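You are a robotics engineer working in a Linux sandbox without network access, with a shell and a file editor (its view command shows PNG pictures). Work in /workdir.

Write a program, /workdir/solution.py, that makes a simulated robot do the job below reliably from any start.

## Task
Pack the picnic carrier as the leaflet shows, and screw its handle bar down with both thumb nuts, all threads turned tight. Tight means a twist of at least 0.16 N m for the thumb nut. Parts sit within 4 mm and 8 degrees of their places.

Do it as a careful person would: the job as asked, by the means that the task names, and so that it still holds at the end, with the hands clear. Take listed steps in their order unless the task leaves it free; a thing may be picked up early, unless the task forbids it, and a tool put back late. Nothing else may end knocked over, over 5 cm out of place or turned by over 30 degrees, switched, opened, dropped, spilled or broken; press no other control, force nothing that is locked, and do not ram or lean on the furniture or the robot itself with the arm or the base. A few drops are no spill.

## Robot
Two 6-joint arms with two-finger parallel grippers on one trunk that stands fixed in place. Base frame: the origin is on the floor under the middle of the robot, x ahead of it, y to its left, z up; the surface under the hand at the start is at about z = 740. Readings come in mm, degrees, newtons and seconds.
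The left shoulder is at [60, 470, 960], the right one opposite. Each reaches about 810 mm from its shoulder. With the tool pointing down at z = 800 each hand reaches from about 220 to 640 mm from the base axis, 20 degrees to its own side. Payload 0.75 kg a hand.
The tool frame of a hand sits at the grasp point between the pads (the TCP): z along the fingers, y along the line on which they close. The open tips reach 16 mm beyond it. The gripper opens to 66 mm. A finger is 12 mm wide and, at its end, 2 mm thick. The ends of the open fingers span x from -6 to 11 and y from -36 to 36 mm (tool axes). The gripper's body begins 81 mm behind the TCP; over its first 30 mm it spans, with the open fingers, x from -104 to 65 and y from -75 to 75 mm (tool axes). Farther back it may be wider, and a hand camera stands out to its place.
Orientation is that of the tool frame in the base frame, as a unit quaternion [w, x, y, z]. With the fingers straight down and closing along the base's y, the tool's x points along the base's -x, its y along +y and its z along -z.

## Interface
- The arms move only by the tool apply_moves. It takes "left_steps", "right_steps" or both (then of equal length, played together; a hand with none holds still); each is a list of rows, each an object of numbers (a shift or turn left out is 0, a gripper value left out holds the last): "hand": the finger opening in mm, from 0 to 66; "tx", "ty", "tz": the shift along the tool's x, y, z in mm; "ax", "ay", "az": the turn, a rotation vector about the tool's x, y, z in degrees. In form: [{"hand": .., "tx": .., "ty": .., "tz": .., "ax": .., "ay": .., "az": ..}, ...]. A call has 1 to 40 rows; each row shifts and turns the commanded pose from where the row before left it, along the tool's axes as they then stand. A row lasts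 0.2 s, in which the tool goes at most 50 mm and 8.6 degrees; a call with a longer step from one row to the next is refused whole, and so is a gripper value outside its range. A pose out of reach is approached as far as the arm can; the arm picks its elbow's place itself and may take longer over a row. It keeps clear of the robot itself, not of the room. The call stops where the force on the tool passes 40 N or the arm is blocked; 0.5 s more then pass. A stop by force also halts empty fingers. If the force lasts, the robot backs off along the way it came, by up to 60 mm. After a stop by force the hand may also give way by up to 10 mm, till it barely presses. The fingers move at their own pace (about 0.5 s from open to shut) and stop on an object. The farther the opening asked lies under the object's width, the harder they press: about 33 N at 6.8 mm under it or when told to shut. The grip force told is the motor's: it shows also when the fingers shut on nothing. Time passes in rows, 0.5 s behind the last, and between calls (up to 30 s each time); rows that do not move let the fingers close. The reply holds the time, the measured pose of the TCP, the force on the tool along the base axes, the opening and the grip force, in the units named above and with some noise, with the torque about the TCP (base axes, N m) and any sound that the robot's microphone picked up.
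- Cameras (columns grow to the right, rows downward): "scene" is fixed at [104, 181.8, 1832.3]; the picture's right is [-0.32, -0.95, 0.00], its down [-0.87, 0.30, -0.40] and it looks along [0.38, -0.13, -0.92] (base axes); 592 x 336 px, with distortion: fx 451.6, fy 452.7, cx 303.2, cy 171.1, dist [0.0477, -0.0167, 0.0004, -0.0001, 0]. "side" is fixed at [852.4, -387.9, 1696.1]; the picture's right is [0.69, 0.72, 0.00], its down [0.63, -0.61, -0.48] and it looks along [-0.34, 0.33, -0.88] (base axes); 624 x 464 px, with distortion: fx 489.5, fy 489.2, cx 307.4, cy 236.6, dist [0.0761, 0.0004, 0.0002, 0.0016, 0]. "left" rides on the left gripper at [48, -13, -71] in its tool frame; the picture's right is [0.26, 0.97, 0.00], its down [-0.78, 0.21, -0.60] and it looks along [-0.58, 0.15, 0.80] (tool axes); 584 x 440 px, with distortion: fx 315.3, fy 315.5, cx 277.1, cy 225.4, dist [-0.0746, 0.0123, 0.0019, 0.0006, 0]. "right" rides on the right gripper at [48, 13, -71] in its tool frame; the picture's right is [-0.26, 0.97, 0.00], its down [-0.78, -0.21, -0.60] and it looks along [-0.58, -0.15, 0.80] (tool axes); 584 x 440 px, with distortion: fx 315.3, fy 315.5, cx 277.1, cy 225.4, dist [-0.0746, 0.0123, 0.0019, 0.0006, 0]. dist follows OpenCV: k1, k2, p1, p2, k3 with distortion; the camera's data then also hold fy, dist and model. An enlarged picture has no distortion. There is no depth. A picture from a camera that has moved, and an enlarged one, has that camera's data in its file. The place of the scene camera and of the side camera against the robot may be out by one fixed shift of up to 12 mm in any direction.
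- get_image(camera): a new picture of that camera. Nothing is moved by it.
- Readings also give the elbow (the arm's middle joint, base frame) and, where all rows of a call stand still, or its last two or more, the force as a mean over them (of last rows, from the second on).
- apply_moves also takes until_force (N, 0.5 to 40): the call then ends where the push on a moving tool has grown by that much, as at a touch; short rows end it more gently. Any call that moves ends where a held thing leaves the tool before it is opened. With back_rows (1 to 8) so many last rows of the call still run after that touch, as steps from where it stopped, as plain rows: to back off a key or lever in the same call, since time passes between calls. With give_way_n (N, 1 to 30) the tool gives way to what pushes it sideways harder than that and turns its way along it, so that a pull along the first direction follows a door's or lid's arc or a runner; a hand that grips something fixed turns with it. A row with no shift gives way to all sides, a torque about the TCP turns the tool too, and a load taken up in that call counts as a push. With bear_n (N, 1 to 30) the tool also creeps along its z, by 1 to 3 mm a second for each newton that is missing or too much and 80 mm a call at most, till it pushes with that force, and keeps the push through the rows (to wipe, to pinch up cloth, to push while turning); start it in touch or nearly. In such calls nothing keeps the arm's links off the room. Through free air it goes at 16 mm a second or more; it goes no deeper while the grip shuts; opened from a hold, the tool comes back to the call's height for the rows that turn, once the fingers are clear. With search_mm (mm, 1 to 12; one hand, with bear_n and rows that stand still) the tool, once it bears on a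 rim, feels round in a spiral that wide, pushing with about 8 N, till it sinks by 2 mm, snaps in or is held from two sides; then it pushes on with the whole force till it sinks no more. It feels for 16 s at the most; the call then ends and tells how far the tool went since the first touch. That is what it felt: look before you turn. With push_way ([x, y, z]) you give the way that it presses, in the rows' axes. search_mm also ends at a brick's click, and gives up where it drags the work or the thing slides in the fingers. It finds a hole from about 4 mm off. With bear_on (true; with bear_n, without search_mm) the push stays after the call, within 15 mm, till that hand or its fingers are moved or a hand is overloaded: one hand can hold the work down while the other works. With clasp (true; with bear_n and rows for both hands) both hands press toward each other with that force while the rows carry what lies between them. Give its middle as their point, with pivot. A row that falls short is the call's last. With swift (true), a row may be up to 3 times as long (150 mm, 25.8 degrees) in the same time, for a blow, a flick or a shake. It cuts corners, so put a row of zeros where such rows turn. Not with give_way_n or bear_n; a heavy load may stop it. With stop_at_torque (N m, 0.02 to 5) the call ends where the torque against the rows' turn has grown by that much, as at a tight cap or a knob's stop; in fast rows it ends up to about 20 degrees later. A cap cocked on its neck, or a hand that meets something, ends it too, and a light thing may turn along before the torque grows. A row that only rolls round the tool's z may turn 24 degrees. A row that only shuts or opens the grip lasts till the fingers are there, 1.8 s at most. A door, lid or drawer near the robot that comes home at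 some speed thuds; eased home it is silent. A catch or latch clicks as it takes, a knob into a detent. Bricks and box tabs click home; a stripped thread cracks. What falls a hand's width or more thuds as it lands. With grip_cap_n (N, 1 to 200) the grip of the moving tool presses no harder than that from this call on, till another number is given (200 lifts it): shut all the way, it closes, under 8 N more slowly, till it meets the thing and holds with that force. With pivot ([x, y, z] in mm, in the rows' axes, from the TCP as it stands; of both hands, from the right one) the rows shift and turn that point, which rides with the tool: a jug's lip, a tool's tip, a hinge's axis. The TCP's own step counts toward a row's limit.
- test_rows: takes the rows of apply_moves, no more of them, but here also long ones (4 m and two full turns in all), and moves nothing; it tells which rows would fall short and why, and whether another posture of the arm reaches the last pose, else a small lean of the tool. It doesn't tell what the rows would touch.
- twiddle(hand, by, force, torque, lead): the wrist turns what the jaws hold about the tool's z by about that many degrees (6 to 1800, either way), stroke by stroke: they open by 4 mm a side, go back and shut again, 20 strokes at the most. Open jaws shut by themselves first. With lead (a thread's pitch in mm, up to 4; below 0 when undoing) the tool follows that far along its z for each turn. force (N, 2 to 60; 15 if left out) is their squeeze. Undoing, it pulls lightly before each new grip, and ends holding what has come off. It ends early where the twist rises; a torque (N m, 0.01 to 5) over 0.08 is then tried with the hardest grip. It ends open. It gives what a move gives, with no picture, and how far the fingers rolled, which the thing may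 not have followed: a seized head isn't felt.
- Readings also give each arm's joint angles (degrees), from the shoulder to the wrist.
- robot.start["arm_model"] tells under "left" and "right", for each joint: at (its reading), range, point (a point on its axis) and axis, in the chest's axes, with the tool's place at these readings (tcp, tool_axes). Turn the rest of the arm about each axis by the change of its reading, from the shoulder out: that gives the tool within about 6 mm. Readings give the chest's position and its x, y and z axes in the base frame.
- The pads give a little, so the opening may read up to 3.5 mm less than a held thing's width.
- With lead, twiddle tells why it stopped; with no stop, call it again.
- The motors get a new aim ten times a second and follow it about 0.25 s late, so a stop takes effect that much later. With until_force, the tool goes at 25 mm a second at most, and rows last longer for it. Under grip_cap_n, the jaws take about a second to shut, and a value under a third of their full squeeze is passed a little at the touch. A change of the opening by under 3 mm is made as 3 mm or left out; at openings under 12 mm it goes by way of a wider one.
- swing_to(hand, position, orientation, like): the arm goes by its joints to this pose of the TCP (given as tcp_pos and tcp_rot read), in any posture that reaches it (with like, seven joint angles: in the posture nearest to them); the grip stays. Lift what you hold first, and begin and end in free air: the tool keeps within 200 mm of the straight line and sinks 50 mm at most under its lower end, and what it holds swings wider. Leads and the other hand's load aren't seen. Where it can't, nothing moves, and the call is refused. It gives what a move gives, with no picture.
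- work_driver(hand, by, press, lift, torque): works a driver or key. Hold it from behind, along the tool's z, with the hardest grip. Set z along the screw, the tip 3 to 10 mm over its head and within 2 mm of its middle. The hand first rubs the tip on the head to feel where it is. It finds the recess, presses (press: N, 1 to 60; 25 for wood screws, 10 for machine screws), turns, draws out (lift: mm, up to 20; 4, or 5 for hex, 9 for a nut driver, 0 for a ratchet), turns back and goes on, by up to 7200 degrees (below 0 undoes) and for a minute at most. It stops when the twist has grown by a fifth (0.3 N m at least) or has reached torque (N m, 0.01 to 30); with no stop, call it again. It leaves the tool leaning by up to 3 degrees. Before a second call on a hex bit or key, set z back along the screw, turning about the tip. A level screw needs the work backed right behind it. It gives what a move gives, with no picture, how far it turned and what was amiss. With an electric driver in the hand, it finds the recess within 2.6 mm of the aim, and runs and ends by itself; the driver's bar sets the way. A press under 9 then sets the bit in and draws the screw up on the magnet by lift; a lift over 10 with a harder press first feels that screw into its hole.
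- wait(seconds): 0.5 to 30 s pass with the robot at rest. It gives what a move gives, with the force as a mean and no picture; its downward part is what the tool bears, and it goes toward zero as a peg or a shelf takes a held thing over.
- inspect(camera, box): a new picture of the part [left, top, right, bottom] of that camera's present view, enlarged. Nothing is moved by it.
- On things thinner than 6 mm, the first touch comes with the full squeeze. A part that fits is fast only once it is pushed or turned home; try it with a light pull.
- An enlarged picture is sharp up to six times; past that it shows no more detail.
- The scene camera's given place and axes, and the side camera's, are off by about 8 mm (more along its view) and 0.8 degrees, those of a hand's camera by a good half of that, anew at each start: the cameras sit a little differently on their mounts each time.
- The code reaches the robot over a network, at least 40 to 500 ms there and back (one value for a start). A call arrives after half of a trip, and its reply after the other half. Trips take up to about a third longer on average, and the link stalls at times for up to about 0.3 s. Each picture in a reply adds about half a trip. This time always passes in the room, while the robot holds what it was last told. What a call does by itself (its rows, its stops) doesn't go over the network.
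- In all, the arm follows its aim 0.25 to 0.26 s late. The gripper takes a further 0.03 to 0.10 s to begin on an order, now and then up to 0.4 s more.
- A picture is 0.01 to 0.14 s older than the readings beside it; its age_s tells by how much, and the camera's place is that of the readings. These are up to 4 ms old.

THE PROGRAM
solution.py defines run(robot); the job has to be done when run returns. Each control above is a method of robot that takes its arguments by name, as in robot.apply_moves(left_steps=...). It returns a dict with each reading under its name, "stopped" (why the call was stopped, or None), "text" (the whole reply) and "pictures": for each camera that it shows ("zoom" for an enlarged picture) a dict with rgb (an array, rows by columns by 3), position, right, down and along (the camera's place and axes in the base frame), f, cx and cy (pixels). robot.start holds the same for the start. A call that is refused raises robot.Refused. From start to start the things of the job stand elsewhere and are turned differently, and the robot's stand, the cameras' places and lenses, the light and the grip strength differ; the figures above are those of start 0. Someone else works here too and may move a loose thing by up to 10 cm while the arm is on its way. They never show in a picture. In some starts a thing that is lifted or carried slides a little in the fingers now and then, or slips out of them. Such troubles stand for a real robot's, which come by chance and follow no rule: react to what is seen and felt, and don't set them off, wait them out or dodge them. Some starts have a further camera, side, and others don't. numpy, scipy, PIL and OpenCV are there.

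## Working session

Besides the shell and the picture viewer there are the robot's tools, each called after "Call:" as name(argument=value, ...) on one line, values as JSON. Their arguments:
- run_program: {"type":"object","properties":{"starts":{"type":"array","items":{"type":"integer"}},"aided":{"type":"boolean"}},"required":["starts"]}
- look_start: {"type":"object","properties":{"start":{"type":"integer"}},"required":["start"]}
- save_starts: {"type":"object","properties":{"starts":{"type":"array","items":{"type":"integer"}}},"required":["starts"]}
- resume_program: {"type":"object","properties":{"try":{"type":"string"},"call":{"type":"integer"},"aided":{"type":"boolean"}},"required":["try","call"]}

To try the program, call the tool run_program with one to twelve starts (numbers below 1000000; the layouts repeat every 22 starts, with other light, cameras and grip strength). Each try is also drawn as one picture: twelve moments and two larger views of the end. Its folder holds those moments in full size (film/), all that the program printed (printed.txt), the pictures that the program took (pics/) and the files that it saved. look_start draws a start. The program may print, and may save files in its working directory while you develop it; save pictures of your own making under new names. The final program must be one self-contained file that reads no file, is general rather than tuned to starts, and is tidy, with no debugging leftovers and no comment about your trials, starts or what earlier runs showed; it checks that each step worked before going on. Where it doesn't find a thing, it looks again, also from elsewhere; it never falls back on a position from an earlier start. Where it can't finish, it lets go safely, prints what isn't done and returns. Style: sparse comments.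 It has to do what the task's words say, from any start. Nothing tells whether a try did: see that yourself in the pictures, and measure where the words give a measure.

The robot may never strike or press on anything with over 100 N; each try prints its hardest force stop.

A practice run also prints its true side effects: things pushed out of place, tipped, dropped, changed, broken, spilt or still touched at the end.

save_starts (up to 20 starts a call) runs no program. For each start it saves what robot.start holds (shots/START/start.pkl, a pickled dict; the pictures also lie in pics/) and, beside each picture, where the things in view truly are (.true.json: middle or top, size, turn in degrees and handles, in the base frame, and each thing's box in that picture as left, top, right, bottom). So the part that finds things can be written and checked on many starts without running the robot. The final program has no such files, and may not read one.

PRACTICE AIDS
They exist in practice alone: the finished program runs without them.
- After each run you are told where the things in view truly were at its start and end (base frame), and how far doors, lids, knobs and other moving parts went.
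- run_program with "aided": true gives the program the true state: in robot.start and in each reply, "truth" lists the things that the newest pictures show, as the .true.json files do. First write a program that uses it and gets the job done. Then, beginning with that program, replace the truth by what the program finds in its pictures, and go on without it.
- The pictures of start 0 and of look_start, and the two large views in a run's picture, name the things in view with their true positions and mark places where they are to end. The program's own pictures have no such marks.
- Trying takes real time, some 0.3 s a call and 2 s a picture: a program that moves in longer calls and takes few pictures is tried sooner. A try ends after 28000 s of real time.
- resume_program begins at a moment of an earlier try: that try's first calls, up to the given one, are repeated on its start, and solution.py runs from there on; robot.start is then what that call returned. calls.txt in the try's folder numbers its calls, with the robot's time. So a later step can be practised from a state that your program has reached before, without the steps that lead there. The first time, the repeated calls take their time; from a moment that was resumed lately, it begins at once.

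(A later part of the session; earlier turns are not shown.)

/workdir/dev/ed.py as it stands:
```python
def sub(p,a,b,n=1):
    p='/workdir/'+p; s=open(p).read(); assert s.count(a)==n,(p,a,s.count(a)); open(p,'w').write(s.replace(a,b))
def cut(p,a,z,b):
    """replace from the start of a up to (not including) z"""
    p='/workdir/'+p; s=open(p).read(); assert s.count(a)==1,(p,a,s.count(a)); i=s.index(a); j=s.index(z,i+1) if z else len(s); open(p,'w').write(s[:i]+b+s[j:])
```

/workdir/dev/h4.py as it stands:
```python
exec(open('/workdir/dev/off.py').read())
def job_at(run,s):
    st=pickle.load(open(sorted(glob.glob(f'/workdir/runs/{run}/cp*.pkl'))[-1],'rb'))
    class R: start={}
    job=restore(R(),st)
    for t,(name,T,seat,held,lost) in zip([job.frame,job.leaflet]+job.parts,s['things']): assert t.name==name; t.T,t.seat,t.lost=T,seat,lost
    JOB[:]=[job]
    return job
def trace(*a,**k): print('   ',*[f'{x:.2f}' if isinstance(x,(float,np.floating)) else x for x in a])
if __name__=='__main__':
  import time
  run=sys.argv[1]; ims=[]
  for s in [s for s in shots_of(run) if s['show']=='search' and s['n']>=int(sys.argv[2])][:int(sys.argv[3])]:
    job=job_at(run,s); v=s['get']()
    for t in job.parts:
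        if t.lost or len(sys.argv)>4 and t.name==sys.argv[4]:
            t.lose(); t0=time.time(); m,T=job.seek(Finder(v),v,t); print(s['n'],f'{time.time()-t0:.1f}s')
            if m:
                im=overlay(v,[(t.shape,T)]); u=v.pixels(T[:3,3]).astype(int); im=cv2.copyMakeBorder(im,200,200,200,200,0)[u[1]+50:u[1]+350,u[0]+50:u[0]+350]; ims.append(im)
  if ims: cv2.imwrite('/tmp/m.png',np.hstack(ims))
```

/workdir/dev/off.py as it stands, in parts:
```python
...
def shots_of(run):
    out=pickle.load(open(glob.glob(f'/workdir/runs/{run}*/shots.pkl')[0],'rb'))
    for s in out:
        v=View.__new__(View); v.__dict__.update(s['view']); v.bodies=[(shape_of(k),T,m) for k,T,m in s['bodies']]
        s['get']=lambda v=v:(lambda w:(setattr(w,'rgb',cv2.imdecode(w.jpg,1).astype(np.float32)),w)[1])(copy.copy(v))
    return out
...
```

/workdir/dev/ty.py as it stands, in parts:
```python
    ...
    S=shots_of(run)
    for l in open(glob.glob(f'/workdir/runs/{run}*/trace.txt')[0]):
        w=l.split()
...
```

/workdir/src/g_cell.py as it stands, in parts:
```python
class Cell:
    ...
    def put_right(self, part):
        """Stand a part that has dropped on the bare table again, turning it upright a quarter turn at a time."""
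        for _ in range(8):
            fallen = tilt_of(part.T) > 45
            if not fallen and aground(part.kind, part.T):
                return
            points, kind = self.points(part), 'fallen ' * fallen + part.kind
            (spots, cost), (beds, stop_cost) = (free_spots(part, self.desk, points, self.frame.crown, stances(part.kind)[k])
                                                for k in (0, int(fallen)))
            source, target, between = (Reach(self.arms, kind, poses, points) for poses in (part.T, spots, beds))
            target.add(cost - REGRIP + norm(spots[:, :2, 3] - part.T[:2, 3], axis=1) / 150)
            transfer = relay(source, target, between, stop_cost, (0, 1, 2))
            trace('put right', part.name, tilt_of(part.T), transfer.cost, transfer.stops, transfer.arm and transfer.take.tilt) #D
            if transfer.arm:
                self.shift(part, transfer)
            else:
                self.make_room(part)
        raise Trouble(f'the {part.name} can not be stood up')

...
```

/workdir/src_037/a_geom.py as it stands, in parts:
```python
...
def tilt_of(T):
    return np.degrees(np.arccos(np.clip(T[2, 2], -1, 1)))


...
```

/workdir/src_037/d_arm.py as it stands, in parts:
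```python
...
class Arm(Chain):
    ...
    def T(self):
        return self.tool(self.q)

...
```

```bash
cd /workdir && python3 - <<'E'
exec(open('dev/ed.py').read())
sub('src/g_cell.py',"fallen = tilt_of(part.T) > 45\n","fallen = bool(tilt_of(part.T) > 45)\n")
E
cat > dev/rep.sh <<'E'
#!/bin/sh
# usage: rep.sh 038
for r in /workdir/runs/$1*; do echo "#### $(basename $r)"; awk '/DROP|slipped from/{f=1} /RESULT|=====/{f=0} f||/AGAIN|Trouble|Error|STOP/' $r/trace.txt | grep -v "searched\|register\|carrier\|  held\|aligned\|wiggled\|bottom\|centred\|  near\|  down\|File\|\^\^\|^    \|calib\|took\|was dropped" | sed 's/np.float32//;s/\(\.[0-9][0-9]\)[0-9]*/\1/g' | cut -c1-${2:-150}; done
E
chmod +x dev/rep.sh; dev/rep.sh 038
cat > dev/h5.py <<'E'
exec(open('/workdir/dev/h4.py').read().split("if __name__")[0])
import time
for run in sys.argv[1:]:
  for run in sorted(glob.glob(f'/workdir/runs/{run}*')):
    run=os.path.basename(run)
    s=[s for s in shots_of(run) if s['show']=='search'][-1]; job=job_at(run,s)
    class Done(Exception): pass
    def shift(part,tr): print(run,'shift',part.name,tr.arm.side,tr.T[:3,3],tilt_of(tr.T)); raise Done
    job.shift=shift
    for p in job.parts:
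        t=time.time()
        try:
            if p.seat is None and not p.lost: job.put_right(p)
        except (Done,Trouble) as e: print(repr(e),time.time()-t)
E
timeout 500 python3 dev/h5.py 038
```

```text
#### 038_start26
123 DROP green tier 13 15 [406.42 -65.69 950.52]
124   TRUTH [('green tier', [490.0, 8.0, 773.0], 11)]
136   adrift 0.49 ((0.65), 0.72, 1.0) [482.91   5.86 752.1 ] 10.72
136 search green tier 0.65 [482.91   5.86 752.1 ] 10.72
Traceback (most recent call last):
TypeError: can't multiply sequence by non-int of type 'numpy.bool'
#### 038_start27
68 DROP cup 9 16 [ 371.5  -255.    808.12]
69   TRUTH [('sake cup', [357.0, -164.0, 754.0], 0)]
81   adrift 0.39 ((0.42), 0.54, 1.0) [ 358.61 -164.74  768.48] 177.23
81 search cup 0.39 [ 358.57 -164.7   769.  ] 180.00
Traceback (most recent call last):
TypeError: can't multiply sequence by non-int of type 'numpy.bool'
#### 038_start28
64 DROP cup 9 12 [ 465.17 -215.28  763.42]
65   TRUTH [('sake cup', [467.0, -180.0, 754.0], 0)]
77   adrift 0.34 ((0.34), 0.45, 1.0) [ 467.   -182.26  739.  ] 1.69
77 search cup 0.34 [ 466.77 -181.76  740.  ] 0.00
77 clear nut 6.43 [497.86 -15.15] -> [ 578.47 -280.97]
79 spot nut 0.37 0.74 [ 0.44  0.17 -0.02 -0.    0.    0.  ] 1.00
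93 spot nut 0.27 0.54 [-0.15 -0.28 -0.03 -0.    0.   -0.  ] 1.00
93 clear shaker 10.79 [ 427.9  -130.62] -> [ 638.47 -370.97]
95 spot shaker 0.28 0.55 [ 0.31  0.64  0.    0.   -0.01 -0.  ] 1.00
110 spot shaker 0.43 0.54 [ 1.29  0.58  0.02 -0.   -0.01  0.  ] 1.00
110 carry left 0 24 0.33
113 spot frame 0.57 0.70 [-0.51  0.21  0.34 -0.04  0.01 -0.03] 0.74
123   lifted 10 [-2.64  1.83  2.88  0.57  0.9   0.07]
125   carried [ 1.43 -3.14 -0.   -0.   -0.    0.3 ] [-0.01  0.93  3.11  0.46  0.44  0.31] 4.60
130 spot frame 0.58 0.67 [ 0.01 -0.48  0.7  -0.06  0.    0.  ] 0.70
243 DROP pink tier 14 15 [355.9   40.25 943.31]
244   TRUTH [('green tier', [359.0, 43.0, 778.0], 0), ('white tier', [359.0, 44.0, 820.0], 0), ('pink tier', [386.0, 73.0, 866.0], 0)]
256   adrift None ((0.54), 0.62, 0.99) [373.55  66.23 834.05] 13.11
256 search pink tier 0.55 [373.55  66.23 834.05] 13.11
Traceback (most recent call last):
TypeError: can't multiply sequence by non-int of type 'numpy.bool'
#### 038_start29
79 DROP nut 15 20 [ 509.11 -450.17  785.51]
80   TRUTH [('thumb nut', [512.0, -424.0, 758.0], 0)]
92   adrift None ((0.64), 0.68, 1.0) [ 509.31 -428.25  750.34] 1.48
92 search nut 0.65 [ 509.31 -428.25  750.34] 1.48
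Traceback (most recent call last):
TypeError: can't multiply sequence by non-int of type 'numpy.bool'
#### 038_start30
70 DROP divider 4 16 [ 400.06 -187.77  836.3 ]
71   TRUTH [('cross divider', [327.0, -161.0, 755.0], 0)]
83 search divider 0.65 [ 328.35 -161.69  740.  ] 0.00
83 clear divider 6.16 [ 328.35 -161.69] -> [ 590.26 -403.46]
85 spot divider 0.63 0.74 [-0.17  0.41 -0.05  0.    0.    0.21] 1.00
99 spot divider 0.63 0.76 [ 2.5   0.68 -0.06 -0.   -0.    0.41] 1.00
99 carry left 0 24 0.60
102 spot frame 0.49 0.70 [ 0.06  0.66  0.73  0.03 -0.01  0.14] 0.68
114   lifted 15 [-4.52  3.92  2.64  1.18  1.03 -0.08]
117   carried [ 3.73 -6.03 -0.   -0.   -0.    0.08] [ 1.93 -2.13 11.48  0.72  0.26 -0.26] 4.80
122 spot frame 0.60 0.67 [-0.11 -0.68  0.49 -0.06 -0.    0.07] 0.64
293 DROP shaker 7 15 [436.71 -86.76 856.12]
294   TRUTH [('spice shaker', [437.0, -42.0, 763.0], 78)]
306   adrift 0.35 ((0.20), 0.42, 0.98) [ 468.57 -177.76  768.49] 22.96
306 search shaker 0.35 [665.33  34.35 754.06] 90.00
Traceback (most recent call last):
TypeError: can't multiply sequence by non-int of type 'numpy.bool'
#### 038_start31
88 STOP right stopped in row 6 (right hand): the held thing left the tool; the commanded pose is now the measured one
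88 AGAIN the flask slipped from the hand
100   adrift 0.38 ((0.38), 0.61, 1.0) [380.93   3.13 737.44] 0.03
100 search flask 0.38 [380.61   2.64 740.  ] 0.00
100 clear flask 5.48 [380.61   2.64] -> [ 467.94 -231.46]
102   adrift 0.32 ((0.33), 0.58, 1.0) [379.8    3.12 738.81] 0.11
102 spot flask 0.33 0.56 [-1.13  0.03 -0.09  0.01  0.   -0.3 ] 1.00
110 DROP flask 9 10 [ 469.84 -231.65  767.  ]
111   TRUTH [('sake flask', [471.0, -231.0, 762.0], 90), ('sake flask', [566.0, -168.0, 798.0], 0)]
123   adrift 0.27 ((0.28), 0.44, 1.0) [ 458.72 -173.74  760.09] 88.67
123 search flask 0.27 [ 458.02 -173.81  762.  ] 90.00
133   adrift None ((0.28), 0.63, 1.0) [ 463.58 -177.35  758.45] 87.59
133 search flask 0.29 [ 463.58 -177.35  758.45] 87.59
135   adrift 0.25 ((0.25), 0.37, 0.98) [ 455.76 -173.58  761.64] 90.30
135 search flask 0.25 [ 455.65 -173.71  762.  ] 90.00
137   adrift 0.28 ((0.29), 0.54, 0.96) [ 462.14 -172.59  761.33] 91.16
137 search flask 0.28 [ 460.68 -173.27  762.  ] 90.00
139   adrift 0.26 ((0.31), 0.52, 1.0) [ 456.44 -171.61  763.86] 91.36
139 search flask 0.32 [ 456.44 -171.61  763.86] 91.36
141   adrift None ((0.23), 0.28, 1.03) [ 528.21 -304.07  754.78] 21.79
141 search flask 0.24 [ 528.21 -304.07  754.78] 21.79
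143   adrift 0.30 ((0.30), 0.51, 1.0) [ 460.51 -171.13  760.44] 89.84
143 search flask 0.30 [ 459.56 -171.04  762.  ] 90.00
145   adrift None ((0.35), 0.40, 0.76) [ 534.58 -251.76  833.85] 92.77
145 search flask 0.36 [ 534.58 -251.76  833.85] 92.77
Traceback (most recent call last):
TypeError: can't multiply sequence by non-int of type 'numpy.bool'
#### 038_start32
54 DROP cup 6 7 [ 409.82 -239.53  766.29]
55   TRUTH [('sake cup', [406.0, -164.0, 754.0], 0)]
67 search cup 0.50 [ 410.9  -160.58  740.  ] 0.00
67 carry left 11 24 0.02
69 spot frame 0.63 0.74 [-0.6   0.68  0.16 -0.02 -0.03  0.  ] 0.70
81   lifted 20 [-4.55  3.56  7.37  1.08  1.22  0.21]
84   carried [ 1.8  -3.28 -0.   -0.   -0.   -0.06] [-0.08  0.34 11.02  0.61  0.76  0.2 ] 4.70
89 spot frame 0.44 0.66 [ 0.28 -0.96  0.    0.    0.    0.06] 0.68
143 DROP divider 8 15 [439.77 -34.42 856.22]
144   TRUTH [('cross divider', [486.0, -109.0, 763.0], 12)]
156   adrift 0.41 ((0.70), 0.75, 1.0) [ 489.26 -100.32  744.63] 12.74
156 search divider 0.71 [ 489.26 -100.32  744.63] 12.74
Traceback (most recent call last):
TypeError: can't multiply sequence by non-int of type 'numpy.bool'
#### 038_start33
58 DROP cup 7 20 [422.3 248.6 845.6]
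59   TRUTH [('sake cup', [289.0, 98.0, 760.0], 104)]
71   adrift 0.25 ((0.32), 0.52, 1.0) [312.06 103.14 769.74] 158.59
71 search cup 0.33 [312.06 103.14 769.74] 158.59
Traceback (most recent call last):
TypeError: can't multiply sequence by non-int of type 'numpy.bool'
    put right green tier 10.72 2.57 0 0.00
038_start26 shift green tier left [635. 340. 740.] 0.0
Done() 0.14549636840820312
    put right cup 180.00 15.73 1 138.00
038_start27 shift cup left [515.   306.06 761.38] 97.2
Done() 1.6091008186340332
    put right pink tier 13.11 1.15 0 0.00
038_start28 shift pink tier left [518.47 139.03 740.  ] 0.0
Done() 0.1642436981201172
    put right nut 1.48 3.64 0 0.00
038_start29 shift nut right [ 581.93 -371.18  740.  ] 0.0
Done() 0.5152530670166016
    put right shaker 90.00 3.42 0 42.00
038_start30 shift shaker left [590.26  76.54 740.  ] 0.0
Done() 0.445662260055542
    put right flask 92.77 11.92 1 90.00
038_start31 shift flask right [ 347.94 -171.46  762.  ] 89.99999999999999
Done() 0.35864901542663574
    put right divider 12.74 1.16 0 10.00
038_start32 shift divider right [ 530.8  -178.72  740.  ] 0.0
Done() 0.16798973083496094
    put right cup 158.59 12.58 1 110.00
038_start33 shift cup left [322.22 162.31 761.38] 97.2
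Done() 0.4658036231994629
```

```bash
cd /workdir && wc -l src/*.py dev/*.py && cat build.sh && cat src/a_geom.py src/b_parts.py
```

```text
   173 src/a_geom.py
   180 src/b_parts.py
   142 src/c_vision.py
   141 src/c_wfinder.py
   213 src/d_arm.py
   107 src/e_calib.py
   338 src/f_plan.py
   417 src/g_cell.py
   342 src/h_job.py
    11 src/z_main.py
   167 dev/a_geom.py
    29 dev/acc.py
     8 dev/b1.py
     6 dev/b2.py
   127 dev/bundle.py
    18 dev/c1.py
    38 dev/c2.py
    12 dev/c3.py
    18 dev/c4.py
    17 dev/car.py
    14 dev/car2.py
    21 dev/col.py
    39 dev/drop.py
    14 dev/drop2.py
    24 dev/drop3.py
    27 dev/dry.py
    20 dev/dry2.py
     5 dev/ed.py
     8 dev/f0.py
     4 dev/f1.py
    63 dev/f2.py
    19 dev/fs.py
     8 dev/g1.py
    45 dev/g2.py
    17 dev/h2.py
    12 dev/h3.py
    20 dev/h4.py
    14 dev/h5.py
    15 dev/hl.py
    34 dev/hs.py
    31 dev/j1.py
    29 dev/k1.py
    13 dev/k2.py
    13 dev/k3.py
    34 dev/k4.py
    24 dev/k5.py
    25 dev/k6.py
    35 dev/labx.py
    11 dev/lg.py
    32 dev/m1.py
    17 dev/m2.py
    79 dev/main.py
    18 dev/mkstate.py
    17 dev/mv.py
    27 dev/off.py
    16 dev/p1.py
    13 dev/p2.py
     9 dev/rec.py
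    27 dev/rect.py
    16 dev/slips.py
    24 dev/sp.py
    18 dev/st.py
     2 dev/state.py
    20 dev/t1.py
     9 dev/t2.py
    17 dev/tc.py
    19 dev/tg.py
    19 dev/tn.py
   127 dev/tools.py
    11 dev/tv.py
    21 dev/tw.py
    14 dev/tx.py
    16 dev/ty.py
    14 dev/tz.py
    23 dev/x1.py
    21 dev/x2.py
    32 dev/x3.py
    19 dev/x4.py
    45 dev/xlib.py
    24 dev/y1.py
    27 dev/y2.py
    14 dev/y3.py
    13 dev/y4.py
    53 dev/y5.py
    16 dev/y6.py
    33 dev/y7.py
    19 dev/y8.py
    12 dev/y9.py
    11 dev/z1.py
  4106 total
#!/bin/sh
# usage: build.sh dev [checkpoint.pkl] [extra.py] | build.sh
cd /workdir
if [ -n "$1" ]; then
  cat src/[a-y]_*.py dev/main.py $3 > solution.py
  [ -n "$2" ] && [ "$2" != - ] && python3 -c "import sys,zlib,base64;print('STATE=%r'%base64.b64encode(zlib.compress(open('$2','rb').read())))" >> solution.py
else cat src/[a-z]_*.py | grep -v '#D$' > solution.py; fi
python3 -c "import ast;ast.parse(open('solution.py').read())"
"""Pack the picnic carrier and screw its handle bar down."""
import collections
import contextlib
import copy
import functools
import itertools

import cv2
import numpy as np
from scipy.linalg import block_diag
from scipy.ndimage import gaussian_filter1d, maximum_filter
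from scipy.spatial import ConvexHull, cKDTree
from scipy.spatial.transform import Rotation

X, Y, Z = np.eye(3)
norm = np.linalg.norm


def turn(v):
    return Rotation.from_rotvec(np.radians(v)).as_matrix()


def turn_of(R):
    return np.degrees(Rotation.from_matrix(R).as_rotvec())


def pose(p=(0, 0, 0), R=None):
    T = np.eye(4)
    T[:3, 3] = p
    if R is not None:
        T[:3, :3] = R
    return T


def level(p, yaw=0.0):
    return pose(p, turn(Z * yaw))


def inv(T):
    return pose(-T[:3, :3].T @ T[:3, 3], T[:3, :3].T)


def put(T, P):
    return np.asarray(P, float) @ T[:3, :3].T + T[:3, 3]


def shifted(T, d):
    return pose(T[:3, 3] + d, T[:3, :3])


def nudged(T, x):
    """T shifted by x[:3] and turned about its own origin by x[3:], in the parent's axes."""
    return pose(T[:3, 3] + x[:3], turn(x[3:]) @ T[:3, :3])


def offset(A, B):
    """The nudge that takes B to A."""
    return np.concatenate([A[..., :3, 3] - B[:3, 3], turn_of(A[..., :3, :3] @ B[:3, :3].T)], -1)


def yaw_of(T):
    return np.degrees(np.arctan2(T[1, 0] - T[0, 1], T[0, 0] + T[1, 1]))


def tilt_of(T):
    return np.degrees(np.arccos(np.clip(T[2, 2], -1, 1)))


def wrap(a, period=360.0):
    return (a + period / 2) % period - period / 2


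def unit(v):
    return v / (norm(v, axis=-1, keepdims=True) + 1e-12)


class Block:
    """A convex solid."""

    def __init__(self, corners):
        self.corners = np.array(corners, float)
        hull = ConvexHull(self.corners)
        eq = hull.equations
        self.planes = eq[np.unique(eq.round(4), axis=0, return_index=True)[1]]
        self.sides = []
        for f, others in enumerate(hull.neighbors):
            for g in others:
                if g > f and eq[f, :3] @ eq[g, :3] < 0.9999:
                    i, j = sorted(set(hull.simplices[f]) & set(hull.simplices[g]))
                    self.sides.append((i, j, eq[f, :3], eq[g, :3]))
        self.sides.sort(key=lambda side: side[:2])

    def edges(self, eye, step):
        for i, j, m, n in self.sides:
            a, b = self.corners[i], self.corners[j]
            facing = (m @ (eye - a) > 0, n @ (eye - a) > 0)
            if any(facing):
                count = max(1, int(norm(b - a) / step))
                s = (np.arange(count)[:, None] + 0.5) / count
                yield a + s * (b - a), np.tile(unit(b - a), (count, 1)), not all(facing)

    def span(self, P, D, margin):
        """Where the rays (P, D) enter and leave this solid grown by margin."""
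        height = P @ self.planes[:, :3].T + self.planes[:, 3] - margin
        rate = D @ self.planes[:, :3].T
        t = -height / np.where(np.abs(rate) < 1e-9, 1e-9, rate)
        return np.where(rate <= -1e-9, t, 0).max(1).clip(0), np.where(rate > -1e-9, t, np.inf).min(1)

    def hit(self, P, D, margin):
        enter, leave = self.span(P, D, margin)
        return np.where(enter < leave, enter, np.inf)


def box(x0, x1, y0, y1, z0, z1):
    return Block(list(itertools.product((x0, x1), (y0, y1), (z0, z1))))


class Lathe:
    """A surface of revolution: a profile of (radius, height), run with the solid to its left."""

    def __init__(self, profile, at=None):
        self.profile = np.array(profile, float)
        self.at = np.eye(4) if at is None else at
        self.back = inv(self.at)
        run = unit(np.diff(self.profile, axis=0))
        self.normals = np.c_[run[:, 1], -run[:, 0]]
        self.corners = put(self.at, [(r * np.cos(a), r * np.sin(a), z) for r, z in self.profile
                                     for a in np.arange(16) * np.pi / 8])

    def edges(self, eye, step):
        e, R = put(self.back, eye), self.at[:3, :3]
        reach, bearing = np.hypot(e[0], e[1]), np.arctan2(e[1], e[0])
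        for k, (r, z) in enumerate(self.profile):
            pair = self.normals[[k - 1, k % len(self.normals)]]
            if r < 0.1 or k == len(self.normals):
                continue
            count = max(10, int(2 * np.pi * r / step))
            a = bearing + (np.arange(count) + 0.5) * 2 * np.pi / count
            facing = pair[:, :1] * (reach * np.cos(a - bearing) - r) + pair[:, 1:] * (e[2] - z) > 0
            P = np.c_[r * np.cos(a), r * np.sin(a), np.full(count, z)]
            T = np.c_[-np.sin(a), np.cos(a), np.zeros(count)]
            rim = facing[0] != facing[1]
            yield put(self.at, P[rim]), T[rim] @ R.T, True
            if pair[0] @ pair[1] < 0.85:
                yield put(self.at, P[facing.all(0)]), T[facing.all(0)] @ R.T, False
        for (r0, z0), (r1, z1), (nr, nz) in zip(self.profile, self.profile[1:], self.normals):
            c = (nr * r0 - nz * (e[2] - z0)) / (nr * reach + 1e-12)
            if nr < 0.05 or abs(c) >= 1:
                continue
            count = max(1, int(np.hypot(r1 - r0, z1 - z0) / step))
            s = (np.arange(count)[:, None] + 0.5) / count
            for a in (bearing + np.arccos(c), bearing - np.arccos(c)):
                p = put(self.at, [r0 * np.cos(a), r0 * np.sin(a), z0])
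                q = put(self.at, [r1 * np.cos(a), r1 * np.sin(a), z1])
                yield p + s * (q - p), np.tile(unit(q - p), (count, 1)), True

    def hit(self, P, D, margin):
        P, D = put(self.back, P), D @ self.at[:3, :3]
        nr, nz = self.normals.T
        (r0, z0), (r1, z1) = ((e + margin * self.normals).T for e in (self.profile[:-1], self.profile[1:]))
        z1 = np.where(np.abs(z1 - z0) < 1e-3, z0 - 1e-3 * nz, z1)
        slope = (r1 - r0) / (z1 - z0)
        u, v = r0 + slope * (P[:, 2:] - z0), slope * D[:, 2:]
        a = (D[:, :2] ** 2).sum(1, keepdims=True) - v * v
        b = (P[:, :2] * D[:, :2]).sum(1, keepdims=True) - u * v
        c = (P[:, :2] ** 2).sum(1, keepdims=True) - u * u
        root = np.sqrt(np.maximum(b * b - a * c, 0))
        best = np.full(len(P), np.inf)
        for t in ((-b + root) / (a + 1e-12), (-b - root) / (a + 1e-12)):
            z = P[:, 2:] + t * D[:, 2:]
            good = (root > 0) & (t > 0) & ((z - z0) * (z - z1) <= 0)
            best = np.minimum(best, np.where(good, t, np.inf).min(1))
        return best


TABLE = 740.0
DESK = np.array([[200.0, -640.0], [800.0, 700.0]])
ON_TABLE, ADRIFT = np.array([15, 15, 0.6, 0.15, 0.15, 8]), np.array([15, 15, 15, 10, 10, 10])
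SQUARE, POST, POST_TOP, STUD_TOP, BASE = -47.15, 119.3, 172.4, 192.0, 12.0


class Shape:
    """Solids that move as one. Glossy sides mirror what they stand on, so edges at the heights in `mute` are not used."""

    def __init__(self, solids, mute=(), period=0):
        self.solids, self.mute, self.period = solids, mute, period
        self.corners = np.vstack([solid.corners for solid in solids])

    def edges(self, eye, step):
        out = []
        for k, solid in enumerate(self.solids):
            for P, D, rim in solid.edges(eye, step):
                out.append(np.c_[P, D, np.full(len(P), rim), np.full(len(P), k)])
        out = np.vstack(out)
        for k, z in self.mute:
            out = out[~(np.isin(out[:, 7], k) & (np.abs(out[:, 2] - z) < 0.1))]
        return out[:, :3], out[:, 3:6], out[:, 6] > 0

    def hit(self, P, D, margin):
        return np.min([solid.hit(P, D, margin) for solid in self.solids], 0)


class Group:
    """Several shapes, each at its pose."""

    def __init__(self, members):
        self.members = members

    def edges(self, eye, step):
        found = [(T, *shape.edges(put(inv(T), eye), step)) for shape, T in self.members]
        return (np.vstack([put(T, P) for T, P, _, _ in found]), np.vstack([D @ T[:3, :3].T for T, _, D, _ in found]),
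                np.concatenate([rim for *_, rim in found]))

    def hit(self, P, D, margin):
        return np.min([shape.hit(put(inv(T), P), D @ T[:3, :3], margin) for shape, T in self.members], 0)


def walls(x, outer, inner, z0, z1):
    return [box(x - outer, x + outer, inner, outer, z0, z1), box(x - outer, x + outer, -outer, -inner, z0, z1),
            box(x - outer, x - inner, -inner, inner, z0, z1), box(x + inner, x + outer, -inner, inner, z0, z1)]


def ring(x, y, inner, outer, z0, z1):
    return Lathe([(inner, z0), (outer, z0), (outer, z1), (inner, z1), (inner, z0)], pose((x, y, 0)))


def frame_shape():
    solids = [box(-127, 127, -68, 68, 0, BASE)] + walls(SQUARE, 55.25, 50, BASE, 18.2)
    solids += [ring(47, y, 22.9, 27.25, BASE, 29.3) for y in (33.06, -33.06)] + [ring(91, 0, 14.65, 18.4, BASE, 29.3)]
    for x in (POST, -POST):
        stud = [(0, POST_TOP), (2.9, POST_TOP), (2.9, STUD_TOP - 0.8), (2.1, STUD_TOP), (0, STUD_TOP)]
        solids += [box(x - 5.4, x + 5.4, -17.7, 17.7, BASE, POST_TOP), Lathe(stud, pose((x, 0, 0)))]
    return Shape(solids, [(0, 0), (range(1, 12), BASE), ((9, 11), POST_TOP)], 360)


def bar_shape():
    solids = [box(-131.15, 131.15, -17.8, 17.8, 0, 10.5), Lathe([(5.4, -40), (5.4, 40)], pose((0, 0, 43.3), turn(Y * 90)))]
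    for side in (1, -1):
        solids += [ring(side * POST, 0, 3.6, 3.7, 10.5, 10.52),
                   Lathe([(0, 10.5), (7.8, 10.5), (7.8, 13.6), (5.4, 13.6), (5.4, 33)], pose((side * 50.15, 0, 0)))]
    return Shape(solids, [((3, 5), 10.5)], 180)


@functools.lru_cache(None)
def finger_shape(gap):
    rows = [(16, -1.7, 8.3, -0.1, 1.7), (-29, -17.6, 17.3, 4.4, 21.8), (-43, -23, 25, 5.5, 25), (-56, -29, 28, 6, 26),
            (-66, -24, 24, 6, 26)]
    return Shape([Block([(x, side * (gap / 2 + y), z) for z, x0, x1, y0, y1 in part for x in (x0, x1) for y in (y0, y1)])
                  for part in (rows[:2], rows[1:]) for side in (1, -1)])


class Tips(Shape):
    """The outline of the fingers' ends."""

    def __init__(self, gap):
        super().__init__(finger_shape(gap).solids[:2])

    def edges(self, eye, step):
        P, D, rim = super().edges(eye, step)
        keep = rim & (P[:, 2] > -12)
        return P[keep], D[keep], rim[keep]


SHAPES = {
    'frame': frame_shape(),
    'tier': Shape(walls(0, 54.93, 50.17, 4.6, 46) + [box(-50.17, 50.17, -50.17, 50.17, 4.6, 8.2)], period=90),
    'divider': Shape([box(-48.86, 48.86, -1.94, 1.94, 0, 31), box(-1.94, 1.94, -48.86, 48.86, 0, 31)], [((0, 1), 0)], 90),
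    'lid': Shape([box(-54.9, 54.9, -54.9, 54.9, 4, 10), Lathe([(0, 10), (10.7, 10), (12.07, 26.7), (10.6, 29), (0, 29)])],
                 [(1, 10)], 90),
    'shaker': Shape([Lathe([(0, 0), (14.06, 0), (14.06, 69.7), (12.6, 71.5), (0, 71.5)]),
                     Lathe([(0, 71.5), (3.7, 71.5), (4.9, 80), (0, 80)])]),
    'flask': Shape([Lathe([(0, 0), (20.5, 0), (22, 2), (22, 74.6), (19.07, 85.5), (12.4, 94.3), (12.4, 106), (0, 106)]),
                    Lathe([(0, 106), (12.75, 106), (12.75, 112.6), (10.6, 116), (0, 116)])]),
    'cup': Shape([Lathe([(0, 22), (16.5, 20), (19, 0), (21.54, 0), (19.05, 19.8), (16, 25), (12, 26), (12, 29), (0, 29)])]),
    'bar': bar_shape(),
    'nut': Shape([Lathe([(0, 9), (3, 9), (3, 0), (9.5, 0), (9.5, 2.6), (13.5, 5.4), (13.5, 14.9), (12.5, 16), (0, 16)])]),
    'leaflet': Shape([Block([(y + d, x, z) for x in (-210, 210) for y, z in ((-96.5, 0), (56.5, 265)) for d in (0, 1)])],
                     period=360),
}


# How far a round part is turned from upright when it has fallen over.
FALLEN = {'flask': (90,), 'shaker': (90,), 'cup': (97.2, 180), 'nut': (90, 180)}


def touching(kind, R):
    return pose(-Z * (SHAPES[kind].corners @ R[2]).min(), R)


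def stances(kind):
    """The poses in which a thing may rest on the plane z = 0, upright first."""
    return [np.eye(4)] + [touching(kind, turn(Y * angle)) for angle in FALLEN.get(kind, ())]


def resting(kind, T):
    """The pose at rest on the table that is nearest to T."""
    S = min(stances(kind), key=lambda S: abs(tilt_of(S) - tilt_of(T)))
    yaw = np.degrees(np.arctan2(T[1, 2], T[0, 2])) if abs(S[2, 2]) < 0.5 else yaw_of(T) * (S[2, 2] > 0)
    return level((*T[:2, 3], TABLE), yaw) @ S


def aground(kind, T):
    rest = resting(kind, T)
    return T[2, 3] < rest[2, 3] + 3 and norm(T[:3, 2] - rest[:3, 2]) < 0.09


def circle(r, z, count, x=0.0, y=0.0):
    return [(x + r * np.cos(a), y + r * np.sin(a), z) for a in np.arange(count) * 2 * np.pi / count]


def square(half, z, x=0.0):
    return [(x + a, b, z) for t in (-0.55 * half, 0.55 * half) for a, b in ((half, t), (-half, t), (t, half), (t, -half))]


# Log brightness, red over green and blue over green, against the table's wood, and how much each varies; also in glare.
WOOD = np.array([5.0, 0.16, -0.3])
COLOURS = {
    'red': [((-0.75, 0.78, 0.03), (0.4, 0.32, 0.17)), ((-0.3, 0.3, 0.2), (0.3, 0.15, 0.12)), ((-1.7, 0.9, -0.1), (0.4, 0.3, 0.1))],
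    'black': [((-1.25, -0.04, 0.16), (0.45, 0.13, 0.16)), ((-0.5, -0.12, 0.27), (0.35, 0.08, 0.09)),
              ((-0.3, -0.24, 0.48), (0.25, 0.07, 0.1))],
    'green': [((-0.35, -0.42, -0.26), (0.5, 0.15, 0.3))], 'pink': [((-0.05, 0.27, 0.33), (0.45, 0.17, 0.11))],
    'white': [((0.35, -0.13, 0.22), (0.35, 0.08, 0.1))], 'gold': [((-0.85, 0.15, -0.9), (0.4, 0.1, 0.33))],
    'grey': [((-0.43, 0, 0.02), (0.22, 0.07, 0.1)), ((-0.28, -0.11, 0.2), (0.28, 0.06, 0.09))],
    'cork': [((-0.12, 0.06, -0.12), (0.22, 0.05, 0.07))],
    'straw': [((-0.2, 0.03, -0.13), (0.28, 0.06, 0.09))], 'paper': [((0.15, -0.08, 0.17), (0.35, 0.08, 0.1))],
}

MARKS = {
    'frame': {'red': square(52.6, 18.2, SQUARE) + circle(25, 29.3, 4, 47, 33) + circle(25, 29.3, 4, 47, -33),
              'black': circle(30, BASE, 4, SQUARE) + [(x, y, BASE) for x in (-115, -50, 15, 105) for y in (-62, 62)]},
    'divider': {'red': circle(15, 31, 4) + circle(30, 31, 4) + circle(44, 31, 4)},
    'lid': {'black': circle(24, 10, 6) + square(49, 10), 'red': circle(5, 29, 3)},
    'shaker': {'red': circle(1.5, 78, 3), 'straw': circle(8, 40, 4) + circle(9, 66, 4)},
    'flask': {'grey': circle(14, 30, 4) + circle(16, 68, 4), 'cork': circle(6, 113, 3)},
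    'cup': {'red': circle(7, 26, 3) + circle(15.5, 18, 6)},
    'bar': {'black': [(x, y, 10.5) for x in (-110, -75, 75, 110) for y in (-10, 10)], 'gold': [(x, 0, 47) for x in (-30, 0, 30)]},
    'nut': {'gold': circle(8, 13, 5)},
    'leaflet': {'paper': [(-97 + 153 * s, x, 265 * s) for s in (0.03, 0.3, 0.6, 0.85) for x in (-203, -105, 105, 203)]},
    **{colour + ' tier': {colour: square(52.5, 46) + square(35, 8.2)} for colour in ('green', 'white', 'pink')},
}

# The leaflet's steps: the parts and their seats in the frame's axes.
STEPS = [('green tier', [(SQUARE, 0, 14.7)]), ('divider', [(SQUARE, 0, 23.0)]), ('white tier', [(SQUARE, 0, 57.0)]),
         ('pink tier', [(SQUARE, 0, 99.1)]), ('lid', [(SQUARE, 0, 141.2)]), ('shaker', [(91, 0, 14.0)]),
         ('flask', [(47, 33.06, 14.0), (47, -33.06, 14.0)]), ('cup', [(47, 33.06, 110.0), (47, -33.06, 110.0)]),
         ('bar', [(0, 0, POST_TOP)]), ('nut', [(POST, 0, POST_TOP + 10.5), (-POST, 0, POST_TOP + 10.5)])]

# How far above its seat a part enters and is let go, and its wiggle on the way in, in mm and degrees.
Fitting = collections.namedtuple('Fitting', 'depth early sway twist')
FITS = {'tier': Fitting(4.2, 0, 0.8, 0.8), 'divider': Fitting(38, 0, 0.5, 0), 'lid': Fitting(4, 0, 0.8, 0.8),
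        'shaker': Fitting(15.3, 7, 1.0, 0), 'flask': Fitting(15.3, 0, 0.8, 0), 'cup': Fitting(19, 0, 0, 0),
        'bar': Fitting(19.6, 0, 0, 1.3), 'nut': Fitting(9.1, 4, 0, 0)}
RELEASE, REGRIP = 9, 5
```

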